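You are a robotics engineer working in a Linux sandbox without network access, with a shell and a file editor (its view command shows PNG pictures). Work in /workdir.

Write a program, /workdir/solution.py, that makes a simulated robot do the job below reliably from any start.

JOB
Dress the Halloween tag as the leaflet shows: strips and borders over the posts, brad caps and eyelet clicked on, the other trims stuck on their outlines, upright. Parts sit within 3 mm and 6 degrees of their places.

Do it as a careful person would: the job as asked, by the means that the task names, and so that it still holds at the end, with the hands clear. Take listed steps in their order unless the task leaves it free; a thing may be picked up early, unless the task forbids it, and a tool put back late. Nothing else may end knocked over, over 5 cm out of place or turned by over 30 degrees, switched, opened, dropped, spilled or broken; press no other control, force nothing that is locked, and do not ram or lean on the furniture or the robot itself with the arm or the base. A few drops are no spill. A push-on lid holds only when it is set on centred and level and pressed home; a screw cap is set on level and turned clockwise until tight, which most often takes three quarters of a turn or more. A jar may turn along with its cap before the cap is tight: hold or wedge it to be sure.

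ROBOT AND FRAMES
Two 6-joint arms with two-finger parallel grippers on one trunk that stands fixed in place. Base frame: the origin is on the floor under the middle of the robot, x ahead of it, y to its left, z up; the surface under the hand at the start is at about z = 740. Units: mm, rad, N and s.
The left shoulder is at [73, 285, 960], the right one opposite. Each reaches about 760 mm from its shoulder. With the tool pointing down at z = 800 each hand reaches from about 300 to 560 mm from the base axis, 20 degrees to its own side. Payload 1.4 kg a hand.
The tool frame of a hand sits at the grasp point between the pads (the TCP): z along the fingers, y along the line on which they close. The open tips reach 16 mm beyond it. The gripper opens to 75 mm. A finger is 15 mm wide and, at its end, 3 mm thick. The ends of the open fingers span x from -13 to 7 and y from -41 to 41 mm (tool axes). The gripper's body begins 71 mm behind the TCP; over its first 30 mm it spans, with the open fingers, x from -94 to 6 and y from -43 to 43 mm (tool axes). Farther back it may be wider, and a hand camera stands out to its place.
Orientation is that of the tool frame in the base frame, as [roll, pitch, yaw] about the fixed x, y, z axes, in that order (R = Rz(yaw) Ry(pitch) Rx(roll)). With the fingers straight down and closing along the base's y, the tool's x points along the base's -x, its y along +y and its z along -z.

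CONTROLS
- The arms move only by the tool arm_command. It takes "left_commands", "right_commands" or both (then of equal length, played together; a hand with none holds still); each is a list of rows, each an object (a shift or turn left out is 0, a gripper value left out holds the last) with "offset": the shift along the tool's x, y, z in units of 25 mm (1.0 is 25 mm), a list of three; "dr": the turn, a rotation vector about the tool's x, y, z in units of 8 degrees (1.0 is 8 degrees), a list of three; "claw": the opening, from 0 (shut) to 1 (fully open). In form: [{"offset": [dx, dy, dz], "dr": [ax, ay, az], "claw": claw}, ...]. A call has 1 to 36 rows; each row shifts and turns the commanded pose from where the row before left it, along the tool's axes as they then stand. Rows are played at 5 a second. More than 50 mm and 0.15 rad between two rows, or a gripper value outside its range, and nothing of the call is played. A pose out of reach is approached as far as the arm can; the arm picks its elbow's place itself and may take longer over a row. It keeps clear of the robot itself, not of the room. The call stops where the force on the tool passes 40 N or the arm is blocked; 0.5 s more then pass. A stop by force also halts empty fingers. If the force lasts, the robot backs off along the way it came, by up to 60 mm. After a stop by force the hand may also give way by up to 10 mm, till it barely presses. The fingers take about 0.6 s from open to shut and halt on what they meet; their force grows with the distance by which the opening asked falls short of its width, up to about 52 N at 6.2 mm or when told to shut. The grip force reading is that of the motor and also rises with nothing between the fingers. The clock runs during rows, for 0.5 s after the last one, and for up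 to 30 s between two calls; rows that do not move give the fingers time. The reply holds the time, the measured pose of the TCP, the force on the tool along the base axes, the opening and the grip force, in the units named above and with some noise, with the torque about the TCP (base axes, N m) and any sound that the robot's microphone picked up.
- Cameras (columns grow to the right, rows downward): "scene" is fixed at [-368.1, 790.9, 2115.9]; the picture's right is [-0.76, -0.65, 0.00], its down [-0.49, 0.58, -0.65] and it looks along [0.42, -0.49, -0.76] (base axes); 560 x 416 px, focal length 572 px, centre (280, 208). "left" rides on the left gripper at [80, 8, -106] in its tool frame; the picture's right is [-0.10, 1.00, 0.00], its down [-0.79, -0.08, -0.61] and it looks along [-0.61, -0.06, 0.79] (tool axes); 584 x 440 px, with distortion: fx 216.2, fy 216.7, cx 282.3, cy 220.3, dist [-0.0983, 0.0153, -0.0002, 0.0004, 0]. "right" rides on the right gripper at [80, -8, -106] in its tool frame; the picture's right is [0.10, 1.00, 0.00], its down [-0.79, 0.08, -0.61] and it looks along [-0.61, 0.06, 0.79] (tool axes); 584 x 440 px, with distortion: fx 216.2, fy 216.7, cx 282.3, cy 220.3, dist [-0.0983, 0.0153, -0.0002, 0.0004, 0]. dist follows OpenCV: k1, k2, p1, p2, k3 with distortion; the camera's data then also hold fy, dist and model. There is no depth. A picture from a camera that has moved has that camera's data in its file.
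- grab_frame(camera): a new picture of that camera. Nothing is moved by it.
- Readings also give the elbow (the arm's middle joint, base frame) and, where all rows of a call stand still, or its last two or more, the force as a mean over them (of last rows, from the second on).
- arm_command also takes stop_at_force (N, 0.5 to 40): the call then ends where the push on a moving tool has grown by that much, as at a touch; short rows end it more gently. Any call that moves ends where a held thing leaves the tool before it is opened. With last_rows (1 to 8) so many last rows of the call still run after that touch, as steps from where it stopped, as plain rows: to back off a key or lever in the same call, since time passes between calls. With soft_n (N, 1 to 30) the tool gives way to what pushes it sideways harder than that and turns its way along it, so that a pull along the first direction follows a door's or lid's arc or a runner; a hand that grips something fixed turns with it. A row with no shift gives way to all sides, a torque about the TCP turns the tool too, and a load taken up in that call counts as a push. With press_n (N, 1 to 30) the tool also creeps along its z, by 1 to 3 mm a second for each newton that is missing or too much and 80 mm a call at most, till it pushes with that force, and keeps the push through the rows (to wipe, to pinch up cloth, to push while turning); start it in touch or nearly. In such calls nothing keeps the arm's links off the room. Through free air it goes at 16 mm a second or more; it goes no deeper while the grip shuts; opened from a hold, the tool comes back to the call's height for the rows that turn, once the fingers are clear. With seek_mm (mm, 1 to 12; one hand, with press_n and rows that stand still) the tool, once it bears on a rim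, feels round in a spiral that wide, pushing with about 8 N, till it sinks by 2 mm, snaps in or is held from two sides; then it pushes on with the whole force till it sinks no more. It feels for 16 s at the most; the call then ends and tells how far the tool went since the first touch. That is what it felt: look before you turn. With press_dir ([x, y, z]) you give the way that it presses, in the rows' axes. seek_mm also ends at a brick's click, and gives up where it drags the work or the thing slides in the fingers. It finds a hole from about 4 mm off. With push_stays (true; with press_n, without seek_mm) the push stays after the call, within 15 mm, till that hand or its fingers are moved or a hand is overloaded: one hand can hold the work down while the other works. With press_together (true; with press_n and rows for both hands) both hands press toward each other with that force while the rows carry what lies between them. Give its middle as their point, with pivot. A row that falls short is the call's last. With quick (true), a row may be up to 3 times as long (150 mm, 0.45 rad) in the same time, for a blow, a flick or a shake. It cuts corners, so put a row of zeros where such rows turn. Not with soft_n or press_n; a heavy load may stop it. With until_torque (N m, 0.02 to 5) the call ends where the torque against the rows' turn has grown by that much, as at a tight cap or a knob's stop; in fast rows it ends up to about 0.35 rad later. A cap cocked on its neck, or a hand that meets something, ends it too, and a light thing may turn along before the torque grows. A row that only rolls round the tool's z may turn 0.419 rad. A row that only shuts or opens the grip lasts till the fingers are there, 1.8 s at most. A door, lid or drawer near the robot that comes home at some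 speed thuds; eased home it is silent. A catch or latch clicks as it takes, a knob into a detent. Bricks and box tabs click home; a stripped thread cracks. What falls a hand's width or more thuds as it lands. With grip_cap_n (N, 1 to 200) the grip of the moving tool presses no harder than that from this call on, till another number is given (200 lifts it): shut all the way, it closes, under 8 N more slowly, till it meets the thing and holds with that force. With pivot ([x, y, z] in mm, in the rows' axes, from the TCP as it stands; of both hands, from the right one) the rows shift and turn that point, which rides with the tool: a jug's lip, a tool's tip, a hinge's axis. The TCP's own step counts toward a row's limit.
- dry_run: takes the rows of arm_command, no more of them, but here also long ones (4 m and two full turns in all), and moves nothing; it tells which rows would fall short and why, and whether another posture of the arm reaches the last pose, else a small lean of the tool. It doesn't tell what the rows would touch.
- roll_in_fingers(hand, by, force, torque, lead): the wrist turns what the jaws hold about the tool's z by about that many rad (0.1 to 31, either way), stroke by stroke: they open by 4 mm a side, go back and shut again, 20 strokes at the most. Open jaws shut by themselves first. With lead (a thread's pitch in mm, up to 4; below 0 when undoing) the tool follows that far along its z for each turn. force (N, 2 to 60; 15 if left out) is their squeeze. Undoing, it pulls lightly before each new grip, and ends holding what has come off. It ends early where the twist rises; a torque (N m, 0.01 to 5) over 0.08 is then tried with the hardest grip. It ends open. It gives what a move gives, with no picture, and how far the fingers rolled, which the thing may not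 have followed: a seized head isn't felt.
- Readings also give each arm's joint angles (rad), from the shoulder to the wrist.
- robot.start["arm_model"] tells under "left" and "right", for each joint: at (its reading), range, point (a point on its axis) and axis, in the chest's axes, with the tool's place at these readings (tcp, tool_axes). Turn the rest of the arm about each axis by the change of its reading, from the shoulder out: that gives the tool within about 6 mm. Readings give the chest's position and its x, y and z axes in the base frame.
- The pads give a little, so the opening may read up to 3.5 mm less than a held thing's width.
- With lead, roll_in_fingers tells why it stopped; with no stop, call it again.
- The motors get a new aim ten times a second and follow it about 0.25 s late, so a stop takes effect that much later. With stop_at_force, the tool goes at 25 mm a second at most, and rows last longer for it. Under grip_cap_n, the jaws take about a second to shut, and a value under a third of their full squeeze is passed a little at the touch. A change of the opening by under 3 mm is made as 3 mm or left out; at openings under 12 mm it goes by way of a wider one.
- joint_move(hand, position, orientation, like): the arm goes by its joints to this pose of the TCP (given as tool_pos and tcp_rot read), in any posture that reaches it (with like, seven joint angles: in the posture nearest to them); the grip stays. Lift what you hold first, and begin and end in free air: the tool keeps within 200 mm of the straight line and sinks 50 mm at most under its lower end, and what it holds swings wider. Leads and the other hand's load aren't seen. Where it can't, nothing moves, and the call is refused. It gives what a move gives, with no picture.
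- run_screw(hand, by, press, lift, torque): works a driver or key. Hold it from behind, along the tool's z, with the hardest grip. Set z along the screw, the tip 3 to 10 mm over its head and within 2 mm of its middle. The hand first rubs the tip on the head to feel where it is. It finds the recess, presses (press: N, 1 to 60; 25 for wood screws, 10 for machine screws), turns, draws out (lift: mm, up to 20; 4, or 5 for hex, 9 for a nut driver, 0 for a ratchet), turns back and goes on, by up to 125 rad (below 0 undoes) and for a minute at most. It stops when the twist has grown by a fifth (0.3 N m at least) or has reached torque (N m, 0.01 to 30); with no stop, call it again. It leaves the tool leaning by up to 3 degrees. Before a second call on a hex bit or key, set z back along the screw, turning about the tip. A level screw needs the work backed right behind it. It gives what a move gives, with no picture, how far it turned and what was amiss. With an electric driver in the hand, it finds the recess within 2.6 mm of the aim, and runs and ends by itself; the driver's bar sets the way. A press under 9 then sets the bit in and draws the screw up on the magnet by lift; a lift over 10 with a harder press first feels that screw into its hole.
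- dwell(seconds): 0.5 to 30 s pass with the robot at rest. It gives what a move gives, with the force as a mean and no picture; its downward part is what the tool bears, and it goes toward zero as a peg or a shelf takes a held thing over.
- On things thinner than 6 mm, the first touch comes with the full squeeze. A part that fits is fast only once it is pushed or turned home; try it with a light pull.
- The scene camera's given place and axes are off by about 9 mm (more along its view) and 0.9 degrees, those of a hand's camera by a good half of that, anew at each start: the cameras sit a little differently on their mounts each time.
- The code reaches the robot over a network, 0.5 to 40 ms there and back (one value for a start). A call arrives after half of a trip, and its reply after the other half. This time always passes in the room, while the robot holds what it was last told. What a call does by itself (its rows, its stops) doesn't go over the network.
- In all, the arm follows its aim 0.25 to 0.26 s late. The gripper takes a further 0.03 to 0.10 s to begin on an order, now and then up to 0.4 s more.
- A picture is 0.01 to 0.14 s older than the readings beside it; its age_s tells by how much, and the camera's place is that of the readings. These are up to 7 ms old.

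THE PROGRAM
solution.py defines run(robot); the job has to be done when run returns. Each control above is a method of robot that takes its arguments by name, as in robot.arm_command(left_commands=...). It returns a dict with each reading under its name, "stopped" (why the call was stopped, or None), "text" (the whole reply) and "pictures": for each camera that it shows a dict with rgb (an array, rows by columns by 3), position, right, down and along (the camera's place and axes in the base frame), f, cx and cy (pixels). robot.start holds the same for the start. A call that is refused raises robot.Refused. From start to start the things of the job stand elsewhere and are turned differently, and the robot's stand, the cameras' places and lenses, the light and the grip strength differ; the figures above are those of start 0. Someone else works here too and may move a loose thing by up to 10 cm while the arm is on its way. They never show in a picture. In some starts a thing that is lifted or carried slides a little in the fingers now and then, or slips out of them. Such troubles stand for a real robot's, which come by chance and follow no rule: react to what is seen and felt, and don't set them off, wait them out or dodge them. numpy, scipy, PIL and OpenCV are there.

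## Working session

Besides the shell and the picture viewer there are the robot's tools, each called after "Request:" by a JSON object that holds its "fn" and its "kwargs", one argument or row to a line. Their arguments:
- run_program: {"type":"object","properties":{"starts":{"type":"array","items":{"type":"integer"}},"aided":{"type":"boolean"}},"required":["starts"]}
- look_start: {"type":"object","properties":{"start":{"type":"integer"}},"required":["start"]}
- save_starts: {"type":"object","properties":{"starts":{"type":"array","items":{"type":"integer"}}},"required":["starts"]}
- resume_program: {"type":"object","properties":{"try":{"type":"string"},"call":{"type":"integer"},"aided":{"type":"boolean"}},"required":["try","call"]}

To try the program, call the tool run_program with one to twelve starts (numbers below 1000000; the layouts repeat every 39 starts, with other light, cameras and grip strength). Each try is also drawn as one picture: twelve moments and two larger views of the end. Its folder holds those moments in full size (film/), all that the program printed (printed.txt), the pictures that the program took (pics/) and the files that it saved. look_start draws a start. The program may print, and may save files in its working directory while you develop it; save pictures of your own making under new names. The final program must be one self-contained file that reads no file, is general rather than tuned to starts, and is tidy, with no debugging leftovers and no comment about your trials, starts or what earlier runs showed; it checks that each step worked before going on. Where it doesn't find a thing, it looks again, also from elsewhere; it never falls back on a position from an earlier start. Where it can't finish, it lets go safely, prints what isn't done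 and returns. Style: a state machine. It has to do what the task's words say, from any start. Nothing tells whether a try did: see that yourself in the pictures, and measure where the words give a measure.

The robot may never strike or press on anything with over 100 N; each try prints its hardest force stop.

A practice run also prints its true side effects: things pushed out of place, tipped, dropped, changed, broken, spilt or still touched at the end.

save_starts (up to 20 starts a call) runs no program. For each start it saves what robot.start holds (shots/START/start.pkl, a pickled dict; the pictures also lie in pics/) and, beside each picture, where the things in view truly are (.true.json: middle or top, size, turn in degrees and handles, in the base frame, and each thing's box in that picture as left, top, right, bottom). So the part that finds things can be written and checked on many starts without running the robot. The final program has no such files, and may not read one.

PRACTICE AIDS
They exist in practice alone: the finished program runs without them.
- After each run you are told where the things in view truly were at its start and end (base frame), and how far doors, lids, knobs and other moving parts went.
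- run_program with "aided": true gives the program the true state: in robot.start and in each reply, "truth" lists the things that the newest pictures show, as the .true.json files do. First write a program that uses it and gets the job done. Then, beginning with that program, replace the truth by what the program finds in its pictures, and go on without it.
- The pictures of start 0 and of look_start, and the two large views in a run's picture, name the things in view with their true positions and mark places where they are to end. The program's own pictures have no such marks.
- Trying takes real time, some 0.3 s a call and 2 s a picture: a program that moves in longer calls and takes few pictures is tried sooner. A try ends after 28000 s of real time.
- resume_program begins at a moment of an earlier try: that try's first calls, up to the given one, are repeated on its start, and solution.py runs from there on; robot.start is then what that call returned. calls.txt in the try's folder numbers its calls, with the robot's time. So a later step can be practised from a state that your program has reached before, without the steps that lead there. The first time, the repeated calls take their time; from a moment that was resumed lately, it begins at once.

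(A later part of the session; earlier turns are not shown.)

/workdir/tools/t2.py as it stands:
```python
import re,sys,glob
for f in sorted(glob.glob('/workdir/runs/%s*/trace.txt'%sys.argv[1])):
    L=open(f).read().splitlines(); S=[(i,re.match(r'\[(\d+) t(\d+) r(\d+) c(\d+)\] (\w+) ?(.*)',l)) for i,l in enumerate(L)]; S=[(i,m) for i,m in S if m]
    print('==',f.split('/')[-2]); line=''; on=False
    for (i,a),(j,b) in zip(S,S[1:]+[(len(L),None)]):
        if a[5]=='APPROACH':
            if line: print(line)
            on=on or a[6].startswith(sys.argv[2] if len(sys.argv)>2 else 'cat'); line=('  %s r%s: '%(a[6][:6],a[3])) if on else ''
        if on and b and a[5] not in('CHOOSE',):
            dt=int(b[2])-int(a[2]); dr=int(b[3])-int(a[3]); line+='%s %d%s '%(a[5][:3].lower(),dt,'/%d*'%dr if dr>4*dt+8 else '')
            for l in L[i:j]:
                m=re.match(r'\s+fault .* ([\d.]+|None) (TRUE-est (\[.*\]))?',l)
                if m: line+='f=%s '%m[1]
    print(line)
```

Request:
{"fn": "run_program", "kwargs": {
  "starts": [390,393,399,406,410,420],
  "aided": true
}}

```text
start 390: the program ran to its end; ended at 483 s after 377 calls; force stops 0; side effects: none; picture: runs/040_start390/film.png
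truly, at the start (base frame, mm): glitter strip middle [390.0, 90.0, 757.0], turned -90.0 degrees; glitter strip middle [390.0, -120.0, 757.0], turned -90.0 degrees; pumpkin border middle [490.0, 215.0, 757.0], turned -90.0 degrees; bone border middle [425.0, 215.0, 757.0], turned -90.0 degrees; cat picture middle [350.0, 215.0, 759.0], turned -90.0 degrees; poison label middle [485.0, -205.0, 760.0], turned -90.0 degrees; venom label middle [485.0, -285.0, 760.0], turned -90.0 degrees; paper rosette middle [383.0, -196.0, 755.0], turned -39.0 degrees; paper rosette middle [352.0, -312.0, 755.0], turned -60.0 degrees; paper rosette middle [395.0, -284.0, 755.0], turned -73.0 degrees; chipboard bat middle [266.0, 215.0, 760.0], turned -90.0 degrees; brad cap middle [284.0, -222.0, 754.0], turned 178.0 degrees; brad cap middle [287.0, -164.0, 754.0], turned 36.0 degrees; brad cap middle [333.0, -174.0, 754.0], turned 35.0 degrees; brad cap middle [313.0, -414.0, 746.0], turned 134.0 degrees; tufted eyelet middle [256.0, -314.0, 757.0], turned -168.0 degrees
truly, at the end (base frame, mm): glitter strip middle [390.0, 90.0, 757.0], turned -90.0 degrees; glitter strip middle [390.0, -120.0, 757.0], turned -90.0 degrees; pumpkin border middle [490.0, 215.0, 757.0], turned -90.0 degrees; bone border middle [425.0, 215.0, 757.0], turned -90.0 degrees; cat picture middle [422.0, -14.0, 755.0], turned -90.0 degrees; poison label middle [370.0, 7.0, 756.0], turned -90.0 degrees; venom label middle [371.0, -35.0, 756.0], turned -90.0 degrees; paper rosette middle [332.0, 13.0, 760.0], turned -23.0 degrees; paper rosette middle [331.0, -15.0, 760.0], turned 15.0 degrees; paper rosette middle [332.0, -43.0, 760.0], turned 31.0 degrees; chipboard bat middle [438.0, -23.0, 761.0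], turned -90.0 degrees; brad cap middle [284.0, -222.0, 754.0], turned 178.0 degrees; brad cap middle [287.0, -164.0, 754.0], turned 36.0 degrees; brad cap middle [333.0, -174.0, 754.0], turned 35.0 degrees; brad cap middle [313.0, -414.0, 746.0], turned 134.0 degrees; tufted eyelet middle [494.0, -14.0, 764.0], turned -135.0 degrees
The tag is dressed.
calls 377 sim 483 real 902 cpu 20 tries [1, 1, 1, 1, 1, 1, 1, 2]

start 393: the program ran to its end; ended at 420 s after 341 calls; force stops 0; side effects: none; picture: runs/040_start393/film.png
truly, at the start (base frame, mm): glitter strip middle [540.0, 240.0, 757.0], turned -90.0 degrees; glitter strip middle [540.0, 30.0, 757.0], turned -90.0 degrees; pumpkin border middle [640.0, 365.0, 757.0], turned -90.0 degrees; bone border middle [575.0, 365.0, 757.0], turned -90.0 degrees; cat picture middle [500.0, 365.0, 759.0], turned -90.0 degrees; poison label middle [635.0, -55.0, 760.0], turned -90.0 degrees; venom label middle [635.0, -135.0, 760.0], turned -90.0 degrees; paper rosette middle [520.0, -65.0, 755.0], turned -158.0 degrees; paper rosette middle [579.0, -96.0, 757.0], turned 47.0 degrees; paper rosette middle [517.0, -144.0, 755.0], turned 57.0 degrees; chipboard bat middle [416.0, 365.0, 760.0], turned -90.0 degrees; brad cap middle [501.0, -259.0, 746.0], turned 69.0 degrees; brad cap middle [372.0, -86.0, 754.0], turned -112.0 degrees; brad cap middle [420.0, -292.0, 746.0], turned -156.0 degrees; brad cap middle [345.0, -172.0, 746.0], turned -175.0 degrees; tufted eyelet middle [370.0, 32.0, 757.0], turned -3.0 degrees
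truly, at the end (base frame, mm): glitter strip middle [540.0, 240.0, 757.0], turned -90.0 degrees; glitter strip middle [540.0, 30.0, 757.0], turned -90.0 degrees; pumpkin border middle [640.0, 365.0, 757.0], turned -90.0 degrees; bone border middle [575.0, 365.0, 757.0], turned -90.0 degrees; cat picture middle [574.0, 135.0, 755.0], turned -90.0 degrees; poison label middle [521.0, 157.0, 756.0], turned -90.0 degrees; venom label middle [521.0, 114.0, 756.0], turned -90.0 degrees; paper rosette middle [520.0, -65.0, 755.0], turned -158.0 degrees; paper rosette middle [579.0, -96.0, 757.0], turned 47.0 degrees; paper rosette middle [517.0, -144.0, 755.0], turned 56.0 degrees; chipboard bat middle [589.0, 125.0, 761.0], turned -90.0 degrees; brad cap middle [501.0, -259.0, 746.0], turned 69.0 degrees; brad cap middle [372.0, -86.0, 754.0], turned -112.0 degrees; brad cap middle [420.0, -292.0, 746.0], turned -156.0 degrees; brad cap middle [345.0, -172.0, 746.0], turned -175.0 degrees; tufted eyelet middle [355.0, 55.0, 752.0], turned -20.0 degrees
TIMEOUT
calls 341 sim 420 real 1101 cpu 18 tries [1, 1, 2, 2, 1, 0, 0, 0]

start 399: the program ran to its end; ended at 465 s after 371 calls; force stops 0; side effects: tg venom is still touched; picture: runs/040_start399/film.png
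truly, at the start (base frame, mm): glitter strip middle [540.0, 90.0, 757.0], turned -90.0 degrees; glitter strip middle [540.0, -120.0, 757.0], turned -90.0 degrees; pumpkin border middle [640.0, 215.0, 757.0], turned -90.0 degrees; bone border middle [575.0, 215.0, 757.0], turned -90.0 degrees; cat picture middle [500.0, 215.0, 759.0], turned -90.0 degrees; poison label middle [635.0, -205.0, 760.0], turned -90.0 degrees; venom label middle [635.0, -285.0, 760.0], turned -90.0 degrees; paper rosette middle [513.0, -145.0, 755.0], turned 108.0 degrees; paper rosette middle [503.0, -274.0, 755.0], turned -174.0 degrees; paper rosette middle [560.0, -305.0, 763.0], turned -90.0 degrees; chipboard bat middle [416.0, 215.0, 760.0], turned -90.0 degrees; brad cap middle [428.0, -155.0, 754.0], turned -143.0 degrees; brad cap middle [330.0, 96.0, 746.0], turned 16.0 degrees; brad cap middle [337.0, -209.0, 746.0], turned 75.0 degrees; brad cap middle [365.0, -391.0, 746.0], turned 88.0 degrees; tufted eyelet middle [376.0, -18.0, 757.0], turned -90.0 degrees
truly, at the end (base frame, mm): glitter strip middle [540.0, 90.0, 757.0], turned -90.0 degrees; glitter strip middle [540.0, -120.0, 757.0], turned -90.0 degrees; pumpkin border middle [640.0, 215.0, 757.0], turned -90.0 degrees; bone border middle [575.0, 215.0, 757.0], turned -90.0 degrees; cat picture middle [573.0, -15.0, 755.0], turned -90.0 degrees; poison label middle [520.0, 7.0, 756.0], turned -89.0 degrees; venom label middle [519.0, -196.0, 753.0], turned -90.0 degrees; paper rosette middle [513.0, -145.0, 755.0], turned 108.0 degrees; paper rosette middle [503.0, -274.0, 755.0], turned -174.0 degrees; paper rosette middle [560.0, -305.0, 763.0], turned -90.0 degrees; chipboard bat middle [588.0, -25.0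, 761.0], turned -91.0 degrees; brad cap middle [428.0, -155.0, 754.0], turned -143.0 degrees; brad cap middle [330.0, 96.0, 746.0], turned 16.0 degrees; brad cap middle [337.0, -209.0, 746.0], turned 75.0 degrees; tufted eyelet middle [378.0, -18.0, 757.0], turned -7.0 degrees; jumbo tag middle [540.0, -14.0, 756.0], turned -90.0 degrees
TIMEOUT
The bat is not right; taking it again.
calls 371 sim 464 real 1101 cpu 20 tries [2, 2, 2, 1, 0, 0, 0, 0]

start 406: the program ran to its end; ended at 514 s after 395 calls; force stops 0; side effects: none; picture: runs/040_start406/film.png
truly, at the start (base frame, mm): glitter strip middle [540.0, 40.0, 757.0], turned -90.0 degrees; glitter strip middle [540.0, -170.0, 757.0], turned -90.0 degrees; pumpkin border middle [640.0, 165.0, 757.0], turned -90.0 degrees; bone border middle [575.0, 165.0, 757.0], turned -90.0 degrees; cat picture middle [500.0, 165.0, 759.0], turned -90.0 degrees; poison label middle [635.0, -255.0, 760.0], turned -90.0 degrees; venom label middle [635.0, -335.0, 760.0], turned -90.0 degrees; paper rosette middle [560.0, -235.0, 763.0], turned -90.0 degrees; paper rosette middle [560.0, -295.0, 763.0], turned -90.0 degrees; paper rosette middle [541.0, -346.0, 757.0], turned -19.0 degrees; chipboard bat middle [416.0, 165.0, 760.0], turned -90.0 degrees; brad cap middle [340.0, 8.0, 746.0], turned 33.0 degrees; brad cap middle [336.0, -139.0, 746.0], turned -76.0 degrees; brad cap middle [498.0, -259.0, 754.0], turned 100.0 degrees; brad cap middle [664.0, -202.0, 754.0], turned -128.0 degrees; tufted eyelet middle [434.0, -203.0, 757.0], turned 106.0 degrees
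truly, at the end (base frame, mm): glitter strip middle [540.0, 40.0, 757.0], turned -90.0 degrees; glitter strip middle [540.0, -170.0, 757.0], turned -90.0 degrees; pumpkin border middle [640.0, 165.0, 757.0], turned -90.0 degrees; bone border middle [575.0, 165.0, 757.0], turned -90.0 degrees; cat picture middle [573.0, -66.0, 755.0], turned -90.0 degrees; poison label middle [519.0, -44.0, 756.0], turned -90.0 degrees; venom label middle [519.0, -85.0, 756.0], turned -90.0 degrees; paper rosette middle [481.0, -38.0, 760.0], turned -60.0 degrees; paper rosette middle [481.0, -66.0, 760.0], turned -15.0 degrees; paper rosette middle [481.0, -91.0, 760.0], turned 94.0 degrees; chipboard bat middle [586.0, -75.0, 762.0], turned -91.0 degrees; brad cap middle [340.0, 8.0, 746.0], turned 33.0 degrees; brad cap middle [336.0, -139.0, 746.0], turned -76.0 degrees; brad cap middle [498.0, -259.0, 754.0], turned 100.0 degrees; brad cap middle [667.0, -140.0, 754.0], turned -133.0 degrees; tufted eyelet middle [436.0, -203.0, 757.0], turned 23.0 degrees
TIMEOUT
calls 395 sim 514 real 1109 cpu 22 tries [2, 1, 2, 2, 1, 1, 1, 0]

start 410: the program ran to its end; ended at 423 s after 328 calls; force stops 0; side effects: none; picture: runs/040_start410/film.png
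truly, at the start (base frame, mm): glitter strip middle [540.0, 240.0, 757.0], turned -90.0 degrees; glitter strip middle [540.0, 30.0, 757.0], turned -90.0 degrees; pumpkin border middle [640.0, 365.0, 757.0], turned -90.0 degrees; bone border middle [575.0, 365.0, 757.0], turned -90.0 degrees; cat picture middle [500.0, 365.0, 759.0], turned -90.0 degrees; poison label middle [635.0, -55.0, 760.0], turned -90.0 degrees; venom label middle [635.0, -135.0, 760.0], turned -90.0 degrees; paper rosette middle [517.0, -78.0, 755.0], turned -81.0 degrees; paper rosette middle [503.0, -158.0, 755.0], turned 146.0 degrees; paper rosette middle [559.0, -112.0, 758.0], turned -180.0 degrees; chipboard bat middle [416.0, 365.0, 760.0], turned -90.0 degrees; brad cap middle [376.0, 244.0, 754.0], turned -51.0 degrees; brad cap middle [438.0, -180.0, 754.0], turned -74.0 degrees; brad cap middle [372.0, -81.0, 754.0], turned -84.0 degrees; brad cap middle [459.0, -106.0, 754.0], turned 171.0 degrees; tufted eyelet middle [357.0, 11.0, 755.0], turned 155.0 degrees
truly, at the end (base frame, mm): glitter strip middle [540.0, 240.0, 757.0], turned -90.0 degrees; glitter strip middle [540.0, 30.0, 757.0], turned -90.0 degrees; pumpkin border middle [641.0, 365.0, 757.0], turned -90.0 degrees; bone border middle [575.0, 365.0, 757.0], turned -90.0 degrees; cat picture middle [573.0, 135.0, 756.0], turned -90.0 degrees; poison label middle [519.0, 155.0, 756.0], turned -92.0 degrees; venom label middle [520.0, 115.0, 756.0], turned -90.0 degrees; paper rosette middle [482.0, 163.0, 760.0], turned -51.0 degrees; paper rosette middle [503.0, -158.0, 755.0], turned 146.0 degrees; paper rosette middle [559.0, -112.0, 758.0], turned -180.0 degrees; chipboard bat middle [589.0, 126.0, 762.0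], turned -90.0 degrees; brad cap middle [438.0, -180.0, 754.0], turned -74.0 degrees; brad cap middle [372.0, -81.0, 754.0], turned -84.0 degrees; brad cap middle [459.0, -106.0, 754.0], turned 171.0 degrees; tufted eyelet middle [357.0, 11.0, 755.0], turned 155.0 degrees; tag project board middle [525.0, 135.0, 748.0], turned -90.0 degrees
TIMEOUT
calls 328 sim 423 real 1109 cpu 18 tries [1, 1, 3, 2, 1, 0, 0, 0]

start 420: the program ran to its end; ended at 420 s after 360 calls; force stops 0; side effects: tg purple is still touched; picture: runs/040_start420/film.png
truly, at the start (base frame, mm): glitter strip middle [490.0, 140.0, 757.0], turned -90.0 degrees; glitter strip middle [490.0, -70.0, 757.0], turned -90.0 degrees; pumpkin border middle [590.0, 265.0, 757.0], turned -90.0 degrees; bone border middle [525.0, 265.0, 757.0], turned -90.0 degrees; cat picture middle [450.0, 265.0, 759.0], turned -90.0 degrees; poison label middle [585.0, -155.0, 760.0], turned -90.0 degrees; venom label middle [585.0, -235.0, 760.0], turned -90.0 degrees; paper rosette middle [462.0, -129.0, 755.0], turned 125.0 degrees; paper rosette middle [451.0, -202.0, 755.0], turned 50.0 degrees; paper rosette middle [487.0, -252.0, 755.0], turned -171.0 degrees; chipboard bat middle [366.0, 265.0, 760.0], turned -90.0 degrees; brad cap middle [410.0, -174.0, 754.0], turned -22.0 degrees; brad cap middle [549.0, -247.0, 754.0], turned 73.0 degrees; brad cap middle [336.0, 105.0, 754.0], turned -126.0 degrees; brad cap middle [301.0, -223.0, 746.0], turned -72.0 degrees; tufted eyelet middle [302.0, -289.0, 754.0], turned 149.0 degrees
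truly, at the end (base frame, mm): glitter strip middle [490.0, 140.0, 757.0], turned -90.0 degrees; glitter strip middle [490.0, -70.0, 757.0], turned -90.0 degrees; pumpkin border middle [590.0, 265.0, 757.0], turned -90.0 degrees; bone border middle [525.0, 265.0, 757.0], turned -90.0 degrees; cat picture middle [522.0, 35.0, 755.0], turned -90.0 degrees; poison label middle [470.0, 55.0, 756.0], turned -90.0 degrees; venom label middle [469.0, 15.0, 756.0], turned -89.0 degrees; paper rosette middle [431.0, 63.0, 760.0], turned 140.0 degrees; paper rosette middle [431.0, 35.0, 763.0], turned -11.0 degrees; paper rosette middle [487.0, -252.0, 755.0], turned -171.0 degrees; chipboard bat middle [539.0, 25.0, 761.0], turned -90.0 degrees; brad cap middle [410.0, -174.0, 754.0], turned -22.0 degrees; brad cap middle [549.0, -247.0, 754.0], turned 73.0 degrees; brad cap middle [336.0, 105.0, 754.0], turned -126.0 degrees; brad cap middle [301.0, -223.0, 746.0], turned -72.0 degrees; tufted eyelet middle [301.0, -289.0, 754.0], turned 149.0 degrees
TIMEOUT
calls 360 sim 420 real 1101 cpu 17 tries [1, 1, 1, 1, 1, 1, 0, 0]
```

```bash
cd /workdir && python tools/t2.py 040 cat | cut -c1-260
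```

```text
== 040_start390
  cat pi r65: app 13 gri 10 car 6 lay 8 rel 3 f=0.31 pre 11 f=0.33 che 0 f=0.34 
  bat le r140: app 6 gri 10 car 6 lay 9 rel 3 f=0.1 pre 10 f=0.32 che 0 f=0.2 
  poison r210: app 12 gri 10 car 5 lay 7 rel 3 f=0.29 pre 10 f=0.3 che 0 f=0. 
  venom  r281: app 4 gri 10 car 5 lay 6 rel 1 f=0.3 gri 8 car 4 lay 8 rel 3 f=0.1 pre 9 f=0.1 che 0 f=0.1 
  orange r383: app 6 gri 10 car 4 lay 8 rel 4 f=0.1 pre 9 f=0.2 che 0 f=0. 
  purple r447: app 4 gri 11 car 6 lay 7 rel 1 f=15 gri 8 car 4 lay 5 rel 4/47* f=15 pre 9/78* f=15 che 0 f=15 
  green  r647: app 6 gri 9 car 7 lay 5 rel 3 f=31 pre 9 f=31 che 0 f=31 
  eyelet r737: app 6 gri 11 car 6 lay 4 rel 4 
  eyelet r788: app 11 gri 15 car 9 sea 14 cli 3 rel 4 ins 8 f=0.5 f=0.7 f=0.6 f=0. f=0.1 f=15 f=31 f=0.8 f=1.1 f=0.7 f=0. f=0.2 f=15 f=31 
== 040_start393
  cat pi r62: app 13 gri 11 car 5 lay 14 rel 1 f=1.09 gri 6 car 4 lay 16 rel 3 f=0.3 pre 10 f=0.2 che 0 f=0.3 
  bat le r190: app 7 gri 8 car 6 lay 5 rel 1 f=0.82 gri 6 car 4 lay 11 rel 3 f=0. pre 10 f=0.1 che 0 f=0.1 
  poison r293: app 10 gri 20 car 6 lay 6 rel 4 
  poison r368: app 12 gri 10 car 6 lay 8 rel 1 f=0.1 gri 7/43* car 3 lay 14 rel 1 f=0.79 gri 11/140* car 3 lay 10 rel 3/59* f=0.5 pre 10/72* f=0.5 che 0 f=0.7 
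  venom  r818: app 12 gri 15 car 6 car 3 lay 4 rel 4 
  venom  r878: app 11 gri 9 car 6 lay 4 rel 3/79* f=0.5 pre 10/96* f=0.5 che 0 f=0.6 
  orange r1101: 
== 040_start399
  cat pi r65: app 14 gri 13 car 5 lay 4 rel 4 
  cat pi r121: app 13 gri 19 car 6 lay 11 rel 1 f=0.82 gri 5 car 4 lay 11 rel 1 f=0.2 gri 13 car 4 lay 12 rel 1 f=0.1 gri 5 car 4 lay 7 rel 4/31* f=0.4 pre 10/60* f=0.46 che 4 f=0.67 
  bat le r415: app 9 gri 15 car 7 lay 9 rel 1/14* f=0.8 gri 10/86* car 4 lay 3 rel 4/65* f=1.5 pre 9/72* f=0.4 che 3 f=1.02 
  bat ri r725: app 12 gri 14 car 4 lay 7 rel 4/66* f=0.2 pre 10/88* f=0.5 che 2 f=0.7 
  poison r941: app 4 gri 17 car 5 lay 4 rel 4 
  poison r987: app 8 gri 11 car 5 lay 9 rel 3 f=0.4 pre 10 f=0.3 che 0 f=0.5 
  venom  r1053: app 6 gri 14 car 5 car 4 lay 5 
== 040_start406
  cat pi r78: app 14 gri 15 car 5 lay 4 rel 4 
  cat pi r135: app 15 gri 22 car 7 lay 8 rel 3 f=0.4 pre 11 f=0.4 che 4 f=0.28 
  bat ri r237: app 3 gri 12 car 5 lay 5 rel 1 f=0.79 gri 8 car 3 lay 8 rel 3/32* f=0. pre 10/56* f=0.67 che 2 f=0.3 
  poison r415: app 4 gri 10 car 6 lay 4 rel 4 
  poison r456: app 7 gri 12 car 6 lay 5 rel 4 f=0.2 pre 10 f=0.3 che 0 f=0.2 
  venom  r521: app 6 gri 14 car 6 lay 4 rel 4 
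  venom  r569: app 8 gri 10 car 5 lay 12 rel 4/85* f=0.31 pre 9/101* f=0.29 che 0 f=0.26 
  orange r819: app 6 gri 14 car 4 lay 9 rel 4 f=0.21 pre 9 f=0.22 che 0 f=0.23 
  purple r892: app 4 gri 11 car 6 lay 4 rel 3 f=0.28 pre 10 f=0.19 che 0 f=0. 
  green  r956: app 6 gri 11 car 8 lay 9 rel 1/31* f=94 gri 5/31* car 3 lay 6 
== 040_start410
  cat pi r69: app 13 gri 16 car 5 lay 8 rel 1 f=0.5 gri 7 car 4 lay 4 rel 3 f=0.1 pre 10 f=0. che 0 f=0.1 
  bat le r186: app 8 gri 11 car 6 lay 6 rel 3 f=0.2 pre 11 f=0.2 che 0 f=0.4 
  poison r257: app 11 gri 16 car 5 lay 5 rel 4 
  poison r318: app 12 
  poison r334: app 4 gri 11 car 6 lay 7 rel 3/42* f=0.24 pre 10/69* f=0.27 che 0 f=0.27 
  venom  r493: app 14 gri 14 car 6 car 3 lay 5 rel 4 
  venom  r560: app 12 gri 13 car 5 lay 12 rel 1/22* f=0.4 gri 9/117* car 3 lay 7 rel 3/64* f=0.32 pre 10/102* f=0.32 che 0 f=0.32 
  orange r953: app 5 gri 18 car 6 lay 12 rel 4/66* f=0.4 
== 040_start420
  cat pi r73: app 12 gri 11 car 5 lay 5 rel 1 f=0.6 gri 8 car 3 lay 5 rel 1 f=0.5 gri 13 car 3 lay 7 rel 1 f=0.2 gri 12 car 3 lay 7 rel 3 f=0.46 pre 11 f=0.43 che 0 f=0.45 
  bat le r293: app 7 gri 10 car 7 lay 7 rel 4 f=0.4 pre 9 f=0.48 che 0 f=0.44 
  poison r372: app 12 gri 17 car 4 lay 5 rel 1 f=1.21 gri 8 car 3 lay 14 rel 0/10* f=0.62 gri 13/152* car 3 lay 10 rel 4/65* f=0.3 pre 10/72* f=0.3 che 0 f=0.3 
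  venom  r805: app 5 gri 13 car 5 lay 10 rel 4/61* f=0.46 pre 9/82* f=0. che 0 f=0.44 
  orange r999: app 4 gri 10 car 4 lay 7 rel 4 f=140 pre 9 f=140 che 0 f=140 
  purple r1061: app 4 gri 12 car 7 
```

```bash
cd /workdir; wc -l src/*.py dev/*.py; cat src/h_job.py
```

```text
   169 src/a_geometry.py
   216 src/b_kit.py
   315 src/c_vision.py
   297 src/d_arm.py
   130 src/e_room.py
   200 src/f_bench.py
   312 src/g_plan.py
   459 src/h_job.py
    39 dev/e10.py
    13 dev/e11.py
    53 dev/e12.py
    12 dev/e13.py
    20 dev/e14.py
    27 dev/e2.py
    32 dev/e3.py
    23 dev/e4.py
    31 dev/e5.py
    15 dev/e6.py
    68 dev/e7.py
    34 dev/e8.py
    40 dev/e9.py
     7 dev/state.py
    96 dev/trace.py
    21 dev/x1.py
    56 dev/x2.py
    23 dev/x3.py
     7 dev/x4.py
    55 dev/xlib.py
  2770 total


# ---------------------------------------------------------------- the job

class State(enum.Enum):
    WAKE = "find the tag and learn each arm's errors"
    CHOOSE = "take up the next place on the leaflet"
    SEARCH = "look for parts that are not known"
    APPROACH = "go over the part and find it anew"
    GRIP = "take it and see how it sits in the fingers"
    CARRY = "bring it over its place"
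    SEAT = "lower it over its posts or into its hole"
    CLICK = "press it home"
    LAY = "lay it on its outline, or set it aside"
    RELEASE = "let go, and take a trim up again if it lies a little off"
    PRESS = "stick the trim on, with the fingertips"
    CHECK = "see that it sits right"
    RECOVER = "get clear after a setback"
    INSPECT = "look over the whole tag"
    FINISH = "take the hands away and report"
    DONE = "nothing is left"


PARKS = {"left": (250, 480, 960), "right": (260, -370, 960)}        # in the base frame
# Poses for the left hand, mirrored for the right: place, yaw, tilt and roll in degrees.
TAG_SEEKING = (((340, 150, 920), -25, 10, 0), ((380, 200, 900), -60, 10, 0), ((340, 40, 920), 0, 10, 0))    # base frame
LESSONS = (((-70, 150, 140), -10, -5, 0), ((-100, 170, 80), -85, 5, 0), ((0, 30, 55), -60, 20, 0),
           ((-20, 30, 55), 0, 15, 0), ((-40, 10, 55), -35, -10, 15))
LOOKOUTS = at_height([*itertools.product((-150, -10, 130), (-380, -240, -100, 70, 230)), (215, -290)], BOARD_Z)
HOPS = ((0, 0), (0, 0), (1.6, 0), (-1.6, 0), (0, 1.4), (0, -1.4), (3, 0), (-3, 0))      # along and across the camera's view
RAMP = np.array([0.3, 0.55, 0.8, 1, 1, 1, 0.6, 0.2, 0])
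STICKING = 10.0         # N to press a trim on
ALLOWANCES = (0.47, 0.53, 0.6, 0.7)     # the share of the tolerance that a trim may use up, laying after laying
SLIDING = (3.0, 0.8, 3.0), (1.5, 6.0, 1.5)      # how far a part may slide in the fingers, mm and degrees
TRIES, SETBACKS = 24, 60        # approaches for one place, and setbacks in all, before it gives up


def mirror_pose(arm, place, yaw, tilt, roll):
    side = -arm.sign
    return frame(np.multiply(place, (1, side, 1)), tool_turn(side * yaw * DEG, tilt * DEG, side * roll * DEG))


def hover_over(tool, load=NO_POINTS):
    return raised(shifted(tool, EZ * HOVER), np.r_[FINGERTIP, BODY_SKIN, load], POST_HEIGHT + 7)


def sighting(arm, relief, tool, gap):
    """The pose from which a part is made out before it is taken: leant far, the camera meets glare or sees it too flat."""
    tilt = math.atan2(-tool[2, 0], -tool[2, 2])
    for share in (1, 0.7, 0.4):
        pose = hover_over(tool @ about(FINGERTIP[0], EY * share * (tilt - np.clip(tilt, -8 * DEG, 22 * DEG))))
        pose = next(reachable(arm, pose, 8, 60, 0.03), None)
        if pose is not None and relief.room(pose, gap, 3) > 4:
            return pose
    return hover_over(tool)


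def heading_of(tool):
    return math.atan2(-tool[0, 1], tool[1, 1])


class Job:
    """The state machine: one method for each state, which gives the next."""

    def __init__(self, robot):
        self.robot, self.arms = robot, [Arm(robot, "left"), Arm(robot, "right")]
        self.bench, self.places = Bench(), leaflet()
        self.bench.items = [Item(kind, flat(x, y, STAND_Z)) for kind, x, y in STANDS]
        self.missing, self.lookouts, self.allowances, self.rounds, self.setbacks = [], [], [], 0, 0
        self.place = self.item = self.plan = self.hold = self.goal = self.opening = None

    def run(self):
        state = State.WAKE
        while state is not State.DONE:
            try:
                state = getattr(self, state.name.lower())()
            except (Setback, self.robot.Refused) as why:
                print(f"Setback in {state.name.lower()}: {why}")
                self.setbacks += 1
                state = State.RECOVER if self.setbacks < SETBACKS and state is not State.FINISH else State.FINISH

    # -- moving and looking

    def other(self, arm):
        return self.arms[arm is self.arms[0]]

    def load(self):
        return carry(self.hold.pose, self.item.kind.corners) if self.hold else NO_POINTS

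    def move(self, arm, pose, gap=None):
        """Take a hand over everything to a pose."""
        self.arm = arm
        arm.renew_aim()
        relief = Relief(self.bench.bodies(but=self.hold and self.item), arm.base())
        goals = route(arm, relief, arm.pose, pose, max(arm.gap, gap or 0), self.load())
        if not goals or not arm.allows(goals):
            raise Setback(f"the {arm.side} hand has no way there")
        arm.follow(goals, gap, rest=1)
        if abs(arm.q - goals[-1]).max() > 0.03:
            arm.aim_known = False
            arm.renew_aim()

    def park(self, arm):
        if not arm.parked:
            self.move(arm, arm.base() @ frame(PARKS[arm.side], tool_turn(-arm.sign * 25 * DEG, 10 * DEG)))
            arm.parked = True

    def travel(self, arm, pose, gap=None):
        """The other hand makes way, then this one goes."""
        self.park(self.other(arm))
        self.move(arm, pose, gap)

    def look(self, learn=True, search=0):
        """A picture from the working hand, set right by the tag where that is in view."""
        view = self.arm.snap()
        if self.hold:
            self.item.pose = self.arm.pose @ self.hold.pose
        view.heed(self.bench.blockers())
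        view.anchored = self.arm.see_tag(view, search, learn) is not None
        return view

    def look_at(self, point, turn=0):
        arm, pose = viewpoint(self.arms, Relief(self.bench.bodies(), self.arm.base()), point, turn)
        if arm is None:
            return None
        self.travel(arm, pose, FULL_GAP)
        return self.look()

    def see_hold(self, mm, degrees, learn=True):
        """Look how the part sits in the fingers; the scatter is along the view, across it and in height."""
        view = self.look(learn)
        tool = view.pose @ inv(self.arm.mount())
        self.item.pose = tool @ self.hold.pose
        fit = self.bench.fit(view, self.item, level_spread(self.item.pose, mm, degrees, heading_of(tool)), 4.0)
        if fit.score < 0.7 or not fit.sure:
            slid = self.bench.fit(view, self.item, level_spread(self.item.pose, *SLIDING, heading_of(tool)), 6.0)
            fit = slid if slid.sure and (slid.score > fit.score + 0.17 or not fit.sure) else fit
        if fit.sure:
            self.item.pose, self.hold = fit.pose, Hold(inv(tool) @ fit.pose, self.hold.width)
        return fit.sure

    def still_held(self):
        if abs(self.arm.gap - self.hold.width + 1) > 3:
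            raise Setback(f"the {self.item.kind.name} is not between the fingers")

    def align(self, pose):
        """Bring the held part to a pose in the air, as closely as the arm can."""
        arm, kind = self.arm, self.item.kind
        arm.glide(pose @ inv(self.hold.pose))
        arm.steer(pose @ inv(self.hold.pose), carry(self.hold.pose, kind.anchors), 1.0, 1.2, 4)
        self.still_held()
        self.see_hold(0.3, 0.4)
        arm.steer(pose @ inv(self.hold.pose), carry(self.hold.pose, kind.anchors), 0.7, 1.0, 8)

    def planned(self, ask):
        """What a planner answers for the part in hand; if nothing, one that goes nearer to the joints' limits."""
        return next(filter(None, (ask(Planner(self.arms, self.bench, self.item, margin)) for margin in (0.06, 0.01))), None)

    def recentred(self, tool, hold, learn):
        """The tool's pose for taking the part, shifted to where a new picture shows it."""
        item = self.item
        item.pose = tool @ hold.pose
        fit = self.bench.fit(self.look(learn), item, level_spread(item.pose, (2, 2, 0.4), 1.0), 3.0)
        return shifted(tool, (fit.pose - item.pose)[:3, 3] * (1, 1, 0) * fit.sure)

    def new_round(self, near):
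        """List the points to look at for parts, beginning with this one."""
        self.lookouts = [near, *sorted(LOOKOUTS, key=lambda point: norm(point - near))]
        self.rounds += 1

    def lose(self, item):
        self.bench.items = [other for other in self.bench.items if other is not item]
        self.missing += [item] * (not item.kind.round)
        self.new_round(np.r_[item.middle[:2], BOARD_Z])

    def fault(self, view, place):
        """By how much a placed part is off, as a share of what is allowed; None if it cannot be seen."""
        item = place.item or self.item
        scatter = ((2, 2, 1.5), 2.5) if place.fix is Fix.POSTS else ((2, 2, 0.3), (0.6, 0.6, 3))
        fit = self.bench.fit(view, item, level_spread(item.pose, *scatter), 3.5)
        if not (fit.sure and view.anchored):
            return None
        item.pose = fit.pose
        turn = lean_of(fit.pose) if item.kind.round else norm(rotvec(inv(place.pose) @ fit.pose))
        high = (carry(fit.pose, item.kind.anchors) - carry(place.pose, item.kind.anchors))[:, 2].max()
        share = max(norm((fit.pose - place.pose)[:2, 3]) / 3, turn / (6 * DEG), high / 3)
        return share / 1.8 if place.fix is Fix.POSTS else share     # on its posts, a part cannot be a little off

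    # -- the states

    def wake(self):
        arm = self.arm = next(arm for arm in self.arms if not arm.taught)
        other, views = self.other(arm), []
        arm.start_over(other.base() if other.taught else arm.from_base)
        found = other.taught or self.look(search=200).anchored
        for pose in TAG_SEEKING:
            if not found:
                self.travel(arm, arm.base() @ mirror_pose(arm, *pose))
                found = self.look(search=200).anchored
        relief = Relief(self.bench.bodies(), arm.base())
        for lesson in LESSONS * found:
            poses = reachable(arm, mirror_pose(arm, *lesson), 18, 220, 0.08)
            pose = next((pose for pose in poses if relief.room(pose, FULL_GAP, 5) > 5), None)
            if pose is not None:
                self.travel(arm, pose)
                view = self.look(search=70 * (len(views) < 2))
                views += [view] * view.anchored
        if len(views) < 3:
            self.arms.reverse()
            self.setbacks += SETBACKS // 6
            raise Setback(f"the {arm.side} hand cannot make out the tag")
        arm.taught = True
        for view in views:
            self.bench.notice(view)
        self.new_round(np.array([-90.0, -270.0, BOARD_Z]))
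        return State.CHOOSE if other.taught else State.WAKE

    def choose(self):
        todo = [place for place in self.places if place.item is None]
        if not todo or todo[0].tries >= TRIES:
            return State.FINISH if todo else State.INSPECT
        self.place = place = todo[0]
        kinds = [place.kind for place in todo]
        if self.lookouts and any(len(self.bench.loose(kind)) < kinds.count(kind) for kind in kinds):
            return State.SEARCH
        self.lookouts, items = [], sorted(self.bench.loose(place.kind), key=lambda item: norm(item.middle - place.pose[:3, 3]))
        for self.item in items:
            self.plan = self.planned(lambda planner: planner.plan(place))
            if self.plan:
                return State.APPROACH
        print(f"No {place.kind.name} is in {'reach' if items else 'sight'}; looking again.")
        place.tries += TRIES // 4
        for item in items:
            view = self.look_at(item.middle, (0, 60, -60)[place.tries // 6 % 3])
            if not (view and self.bench.confirm(view, item)):
                self.lose(item)
        if not items:
            self.new_round(place.pose[:3, 3])
        return State.CHOOSE

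    def search(self):
        point = self.lookouts.pop(0)
        view = self.look_at(point, (0, 0, 60, -60)[self.rounds % 4])
        if view:
            for item in list(self.missing):
                pose = self.bench.seek(view, item, point)
                if pose is not None:
                    item.pose = pose
                    self.missing.remove(item)
                    self.bench.items.append(item)
            self.bench.notice(view)
        return State.CHOOSE

    def approach(self):
        item, old = self.item, self.plan
        self.place.tries += 1
        self.allowances = list(ALLOWANCES)
        self.travel(old.arm, sighting(old.arm, Relief(self.bench.bodies(), old.arm.base()), old.pick.tool, old.pick.gap), old.pick.gap)
        if not self.bench.confirm(self.look(), item) or item.kind is not self.place.kind:
            print(f"The {self.place.kind.name} is not where it was.")
            if item.kind is self.place.kind:
                item.failed.append(old.pick.tool)
                self.lose(item)
            return State.CHOOSE
        self.plan = plan = self.planned(lambda planner: planner.again(old, self.place))
        if plan is None or self.place.tries > TRIES:
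            return State.CHOOSE
        change = inv(old.pick.tool) @ plan.pick.tool
        return State.GRIP if plan.arm is old.arm and norm(change[:3, 3]) < 14 and norm(rotvec(change)) < 17 * DEG else State.APPROACH

    def grip(self):
        arm, item, tool, hold = self.arm, self.item, self.plan.pick.tool, self.plan.hold
        pads = np.array([(0, side * hold.width / 2, TIP) for side in (1, -1)])
        if norm(rotvec(inv(arm.pose) @ tool)) > 12 * DEG or norm((arm.pose - tool)[:2, 3]) > 20:
            self.move(arm, hover_over(tool), self.plan.pick.gap)
            tool = self.recentred(tool, hold, True)
        if (arm.pose - tool)[2, 3] > 8:
            arm.glide(shifted(tool, EZ * 18), pitch=5, gap=self.plan.pick.gap)
            arm.steer(shifted(tool, EZ * 18), pads, 2.0, 6.0)
            arm.glide(tool)
        arm.steer(tool, pads, 1.2, 0.6)
        tool = self.recentred(tool, hold, False)
        arm.steer(tool, pads, 1.8, 0.8)
        slip = (tool[:3, 3] - arm.pose[:3, 3]) @ tool[:3, :3] * (1, 0, 1)
        arm.grip(0, item.kind.squeeze)
        if abs(arm.gap - hold.width + 1) > 3:
            raise Setback(f"the fingers have not closed on the {item.kind.name}")
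        self.hold = Hold(shifted(hold.pose, slip), hold.width)
        arm.glide(shifted(arm.pose, EZ * 8), pitch=2.5)
        arm.glide(hover_over(tool, self.load()), pitch=5)
        self.still_held()
        self.see_hold((1.5, 0.7, 0.7), (1.0, 2.5, 1.0))
        return State.CARRY

    def carry(self):
        arm, before = self.arm, self.hold
        put = self.planned(lambda planner: planner.put(arm, self.hold, self.plan.place, True))
        if put is None:
            raise Setback(f"the {self.item.kind.name} sits badly in the fingers")
        self.goal, self.opening = put.tool @ self.hold.pose, put.gap
        self.opening += 5 * (self.item.kind is CAT)       # a finger may rest against the bone border, which is fast by then
        self.travel(arm, hover_over(put.tool, self.load()))
        self.still_held()
        self.see_hold(0.5, 0.7)
        change = inv(before.pose) @ self.hold.pose
        if norm(change[:3, 3]) > 2 or norm(rotvec(change)) > 3 * DEG:
            return State.CARRY
        return State.SEAT if self.plan.place.fix in (Fix.POSTS, Fix.CLICK) else State.LAY

    def seat(self):
        arm, kind = self.arm, self.item.kind
        top, arm.snapped = 0.0 if kind is EYELET else POST_HEIGHT, False
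        for hop in HOPS:
            goal = shifted(self.goal, rot(EZ * heading_of(arm.pose)) @ (*hop, 0))
            self.align(shifted(goal, EZ * (top + 1.8 - carry(goal, kind.anchors)[:, 2].min())))
            arm.glide(goal @ inv(self.hold.pose), pitch=1.0, rest=1)
            for pressed in (False, True):
                if pressed:
                    arm.push(carry(self.hold.pose, kind.anchors.mean(0)), (3, 5, 5, 2))
                self.still_held()
                self.see_hold(0.4, (0.7, 0.7 if kind.round else 3.0, 0.7), learn=False)
                if arm.snapped or carry(self.item.pose, kind.anchors)[:, 2].max() < top - (2.0 if pressed else 3.0):
                    return State.CLICK if self.plan.place.fix is Fix.CLICK else State.RELEASE
            arm.glide(shifted(arm.pose, EZ * 4))
        raise Setback(f"the {kind.name} does not go {Fix.POSTS.value if top else 'into its hole'}")

    def click(self):
        for force in (24, 28, 32) if self.item.kind is EYELET else (19, 23, 27):
            if not self.arm.snapped:
                self.arm.push(carry(self.hold.pose, self.item.kind.middle), RAMP * force)
        if not self.arm.snapped:
            raise Setback(f"the {self.item.kind.name} does not click")
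        return State.RELEASE

    def lay(self):
        arm, back = self.arm, inv(self.hold.pose)
        arm.glide(shifted(self.goal, EZ * 6) @ back, pitch=4)
        arm.steer(shifted(self.goal, EZ * 6) @ back, carry(self.hold.pose, self.item.kind.anchors), 2.0, 2.5)
        if self.plan.place.fix is Fix.NONE:
            arm.glide(shifted(self.goal, EZ * -0.7) @ back, pitch=1.5, rest=1)
        else:
            self.align(shifted(self.goal, EZ * 1.2))
        return State.RELEASE

    def release(self):
        arm, item, place = self.arm, self.item, self.plan.place
        self.still_held()
        if place.fix is not Fix.GLUE:
            arm.play([arm.q])
        hold, self.hold = self.hold, None
        item.pose = self.goal if place.fix is Fix.NONE else place.pose
        arm.grip(self.opening)
        if place.fix is Fix.GLUE and self.allowances and (self.fault(self.look(), place) or 0) > self.allowances.pop(0):
            tool = shifted(arm.pose, item.pose[:3, 3] - carry(arm.pose, hold.pose[:3, 3]))
            self.plan = replace(self.plan, hold=hold, pick=Stance(0, tool, self.opening))
            return State.GRIP
        arm.glide(shifted(arm.pose, EZ * 8), hover_over(arm.pose), pitch=3.5)
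        if place.fix is Fix.NONE:
            item.distance = math.inf
            self.bench.notice(self.look())
            if item not in self.bench.items:
                self.lose(item)
            return State.CHOOSE
        if place.fix is Fix.GLUE:
            return State.PRESS
        place.item, item.placed = item, True
        return State.CHECK if place.fix is Fix.POSTS else State.CHOOSE

    def press(self):
        arm, item, turn = self.arm, self.item, self.arm.pose[:3, :3]
        if (self.fault(self.look(), self.place) or 0) > 0.85:
            print(f"The {item.kind.name} is off its outline; taking it again.")
            return State.CHOOSE
        tip = FINGERTIP[0] + EX * 5.5 * np.clip(-turn[2, 0] / 0.1, -1, 1)
        tool = frame(carry(item.pose, EZ * item.kind.height) - turn @ tip, turn)
        arm.grip(0, FREE_GRIP)
        if arm.gap > 3:
            raise Setback("the fingers do not shut")
        arm.glide(shifted(tool, EZ * 5), pitch=4)
        arm.steer(shifted(tool, EZ * 5), tip[None], 0.2 * np.ptp(item.kind.outline, axis=0).min(), 5.0)
        arm.glide(shifted(tool, -1.5 * EZ), pitch=2.5)
        arm.push(tip, RAMP * STICKING)
        if abs(arm.miss(tool, tip[None])[1]) > 3.5:
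            raise Setback(f"the fingertips have not met the {item.kind.name}")
        arm.glide(shifted(arm.pose, EZ * 4), hover_over(tool), pitch=4)
        arm.grip(FULL_GAP)
        self.place.item, item.placed = item, True
        return State.CHECK

    def check(self):
        place, item = self.place, self.item
        fault = self.fault(self.look(), place) if self.arm.pose[2, 2] < -0.88 else None
        for turn in (0, 60):
            if fault is None or turn == 0 and fault > 0.7:
                view = self.look_at(place.pose[:3, 3], turn)
                fault = view and self.fault(view, place)
        if fault is None or fault > 0.85:
            print(f"The {item.kind.name} is not right; taking it again.")
            place.item, item.placed = None, False
        elif item.kind is CAT:
            for later in self.places:
                later.pose = blend(later.pose, item.pose @ inv(place.pose) @ later.pose, 0.5 * (later.kind is BAT))
        return State.CHOOSE

    def recover(self):
        arm = self.arm
        if self.item and self.plan:
            self.item.failed.append(self.goal @ inv(self.hold.pose) if self.hold and self.goal is not None else self.plan.pick.tool)
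        if self.hold and abs(arm.gap - self.hold.width + 1) > 3:
            self.item.pose, self.hold = arm.pose @ self.hold.pose, None
            self.lose(self.item)
        if not self.hold and self.plan and arm.gap < self.plan.pick.gap - 3:
            arm.grip(self.plan.pick.gap)
        arm.glide(hover_over(shifted(arm.pose, EZ * (8 - HOVER)), self.load()), pitch=4)
        arm.renew_aim()
        if not self.hold:
            return State.CHOOSE if all(arm.taught for arm in self.arms) else State.WAKE
        self.still_held()
        self.see_hold(2.0, 8.0)
        self.item.pose = arm.pose @ self.hold.pose
        plan = self.planned(lambda planner: planner.aside(arm, self.hold, self.place))
        if plan is None:
            return State.FINISH
        self.plan = replace(plan, pick=self.plan.pick)
        return State.CARRY

    def inspect(self):
        faults = {}
        for point in ((-50, 0, 0), (30, 0, 0)):
            view = self.look_at(np.array(point, float))
            for place in self.places:
                fault = view and place.fix is Fix.GLUE and self.fault(view, place)
                faults.setdefault(place, []).extend([fault] if fault else [])
        for place, found in faults.items():
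            if place.fix is Fix.GLUE and (not found or np.mean(found) > 0.9):
                print(f"The {place.kind.name} has moved; taking it again.")
                place.item.placed, place.item = False, None
        return State.FINISH if all(place.item for place in self.places) else State.CHOOSE

    def finish(self):
        for arm in self.arms:
            with contextlib.suppress(Setback, self.robot.Refused):
                if self.hold and arm is self.arm:
                    room = Relief(self.bench.bodies(but=self.item)).over(carry(arm.pose, np.r_[self.load(), FINGERTIP]))
                    arm.glide(shifted(arm.pose, -EZ * room))
                    arm.grip(self.hold.width + 8)
                    self.hold = None
                    arm.glide(hover_over(arm.pose))
        for arm in self.arms:
            with contextlib.suppress(Setback, self.robot.Refused):
                self.park(arm)
        undone = [place for place in self.places if place.item is None]
        print("\n".join(f"Not done: the {place.kind.name} is not {place.fix.value}." for place in undone) or "The tag is dressed.")
        return State.DONE


def run(robot):
    Job(robot).run()
```

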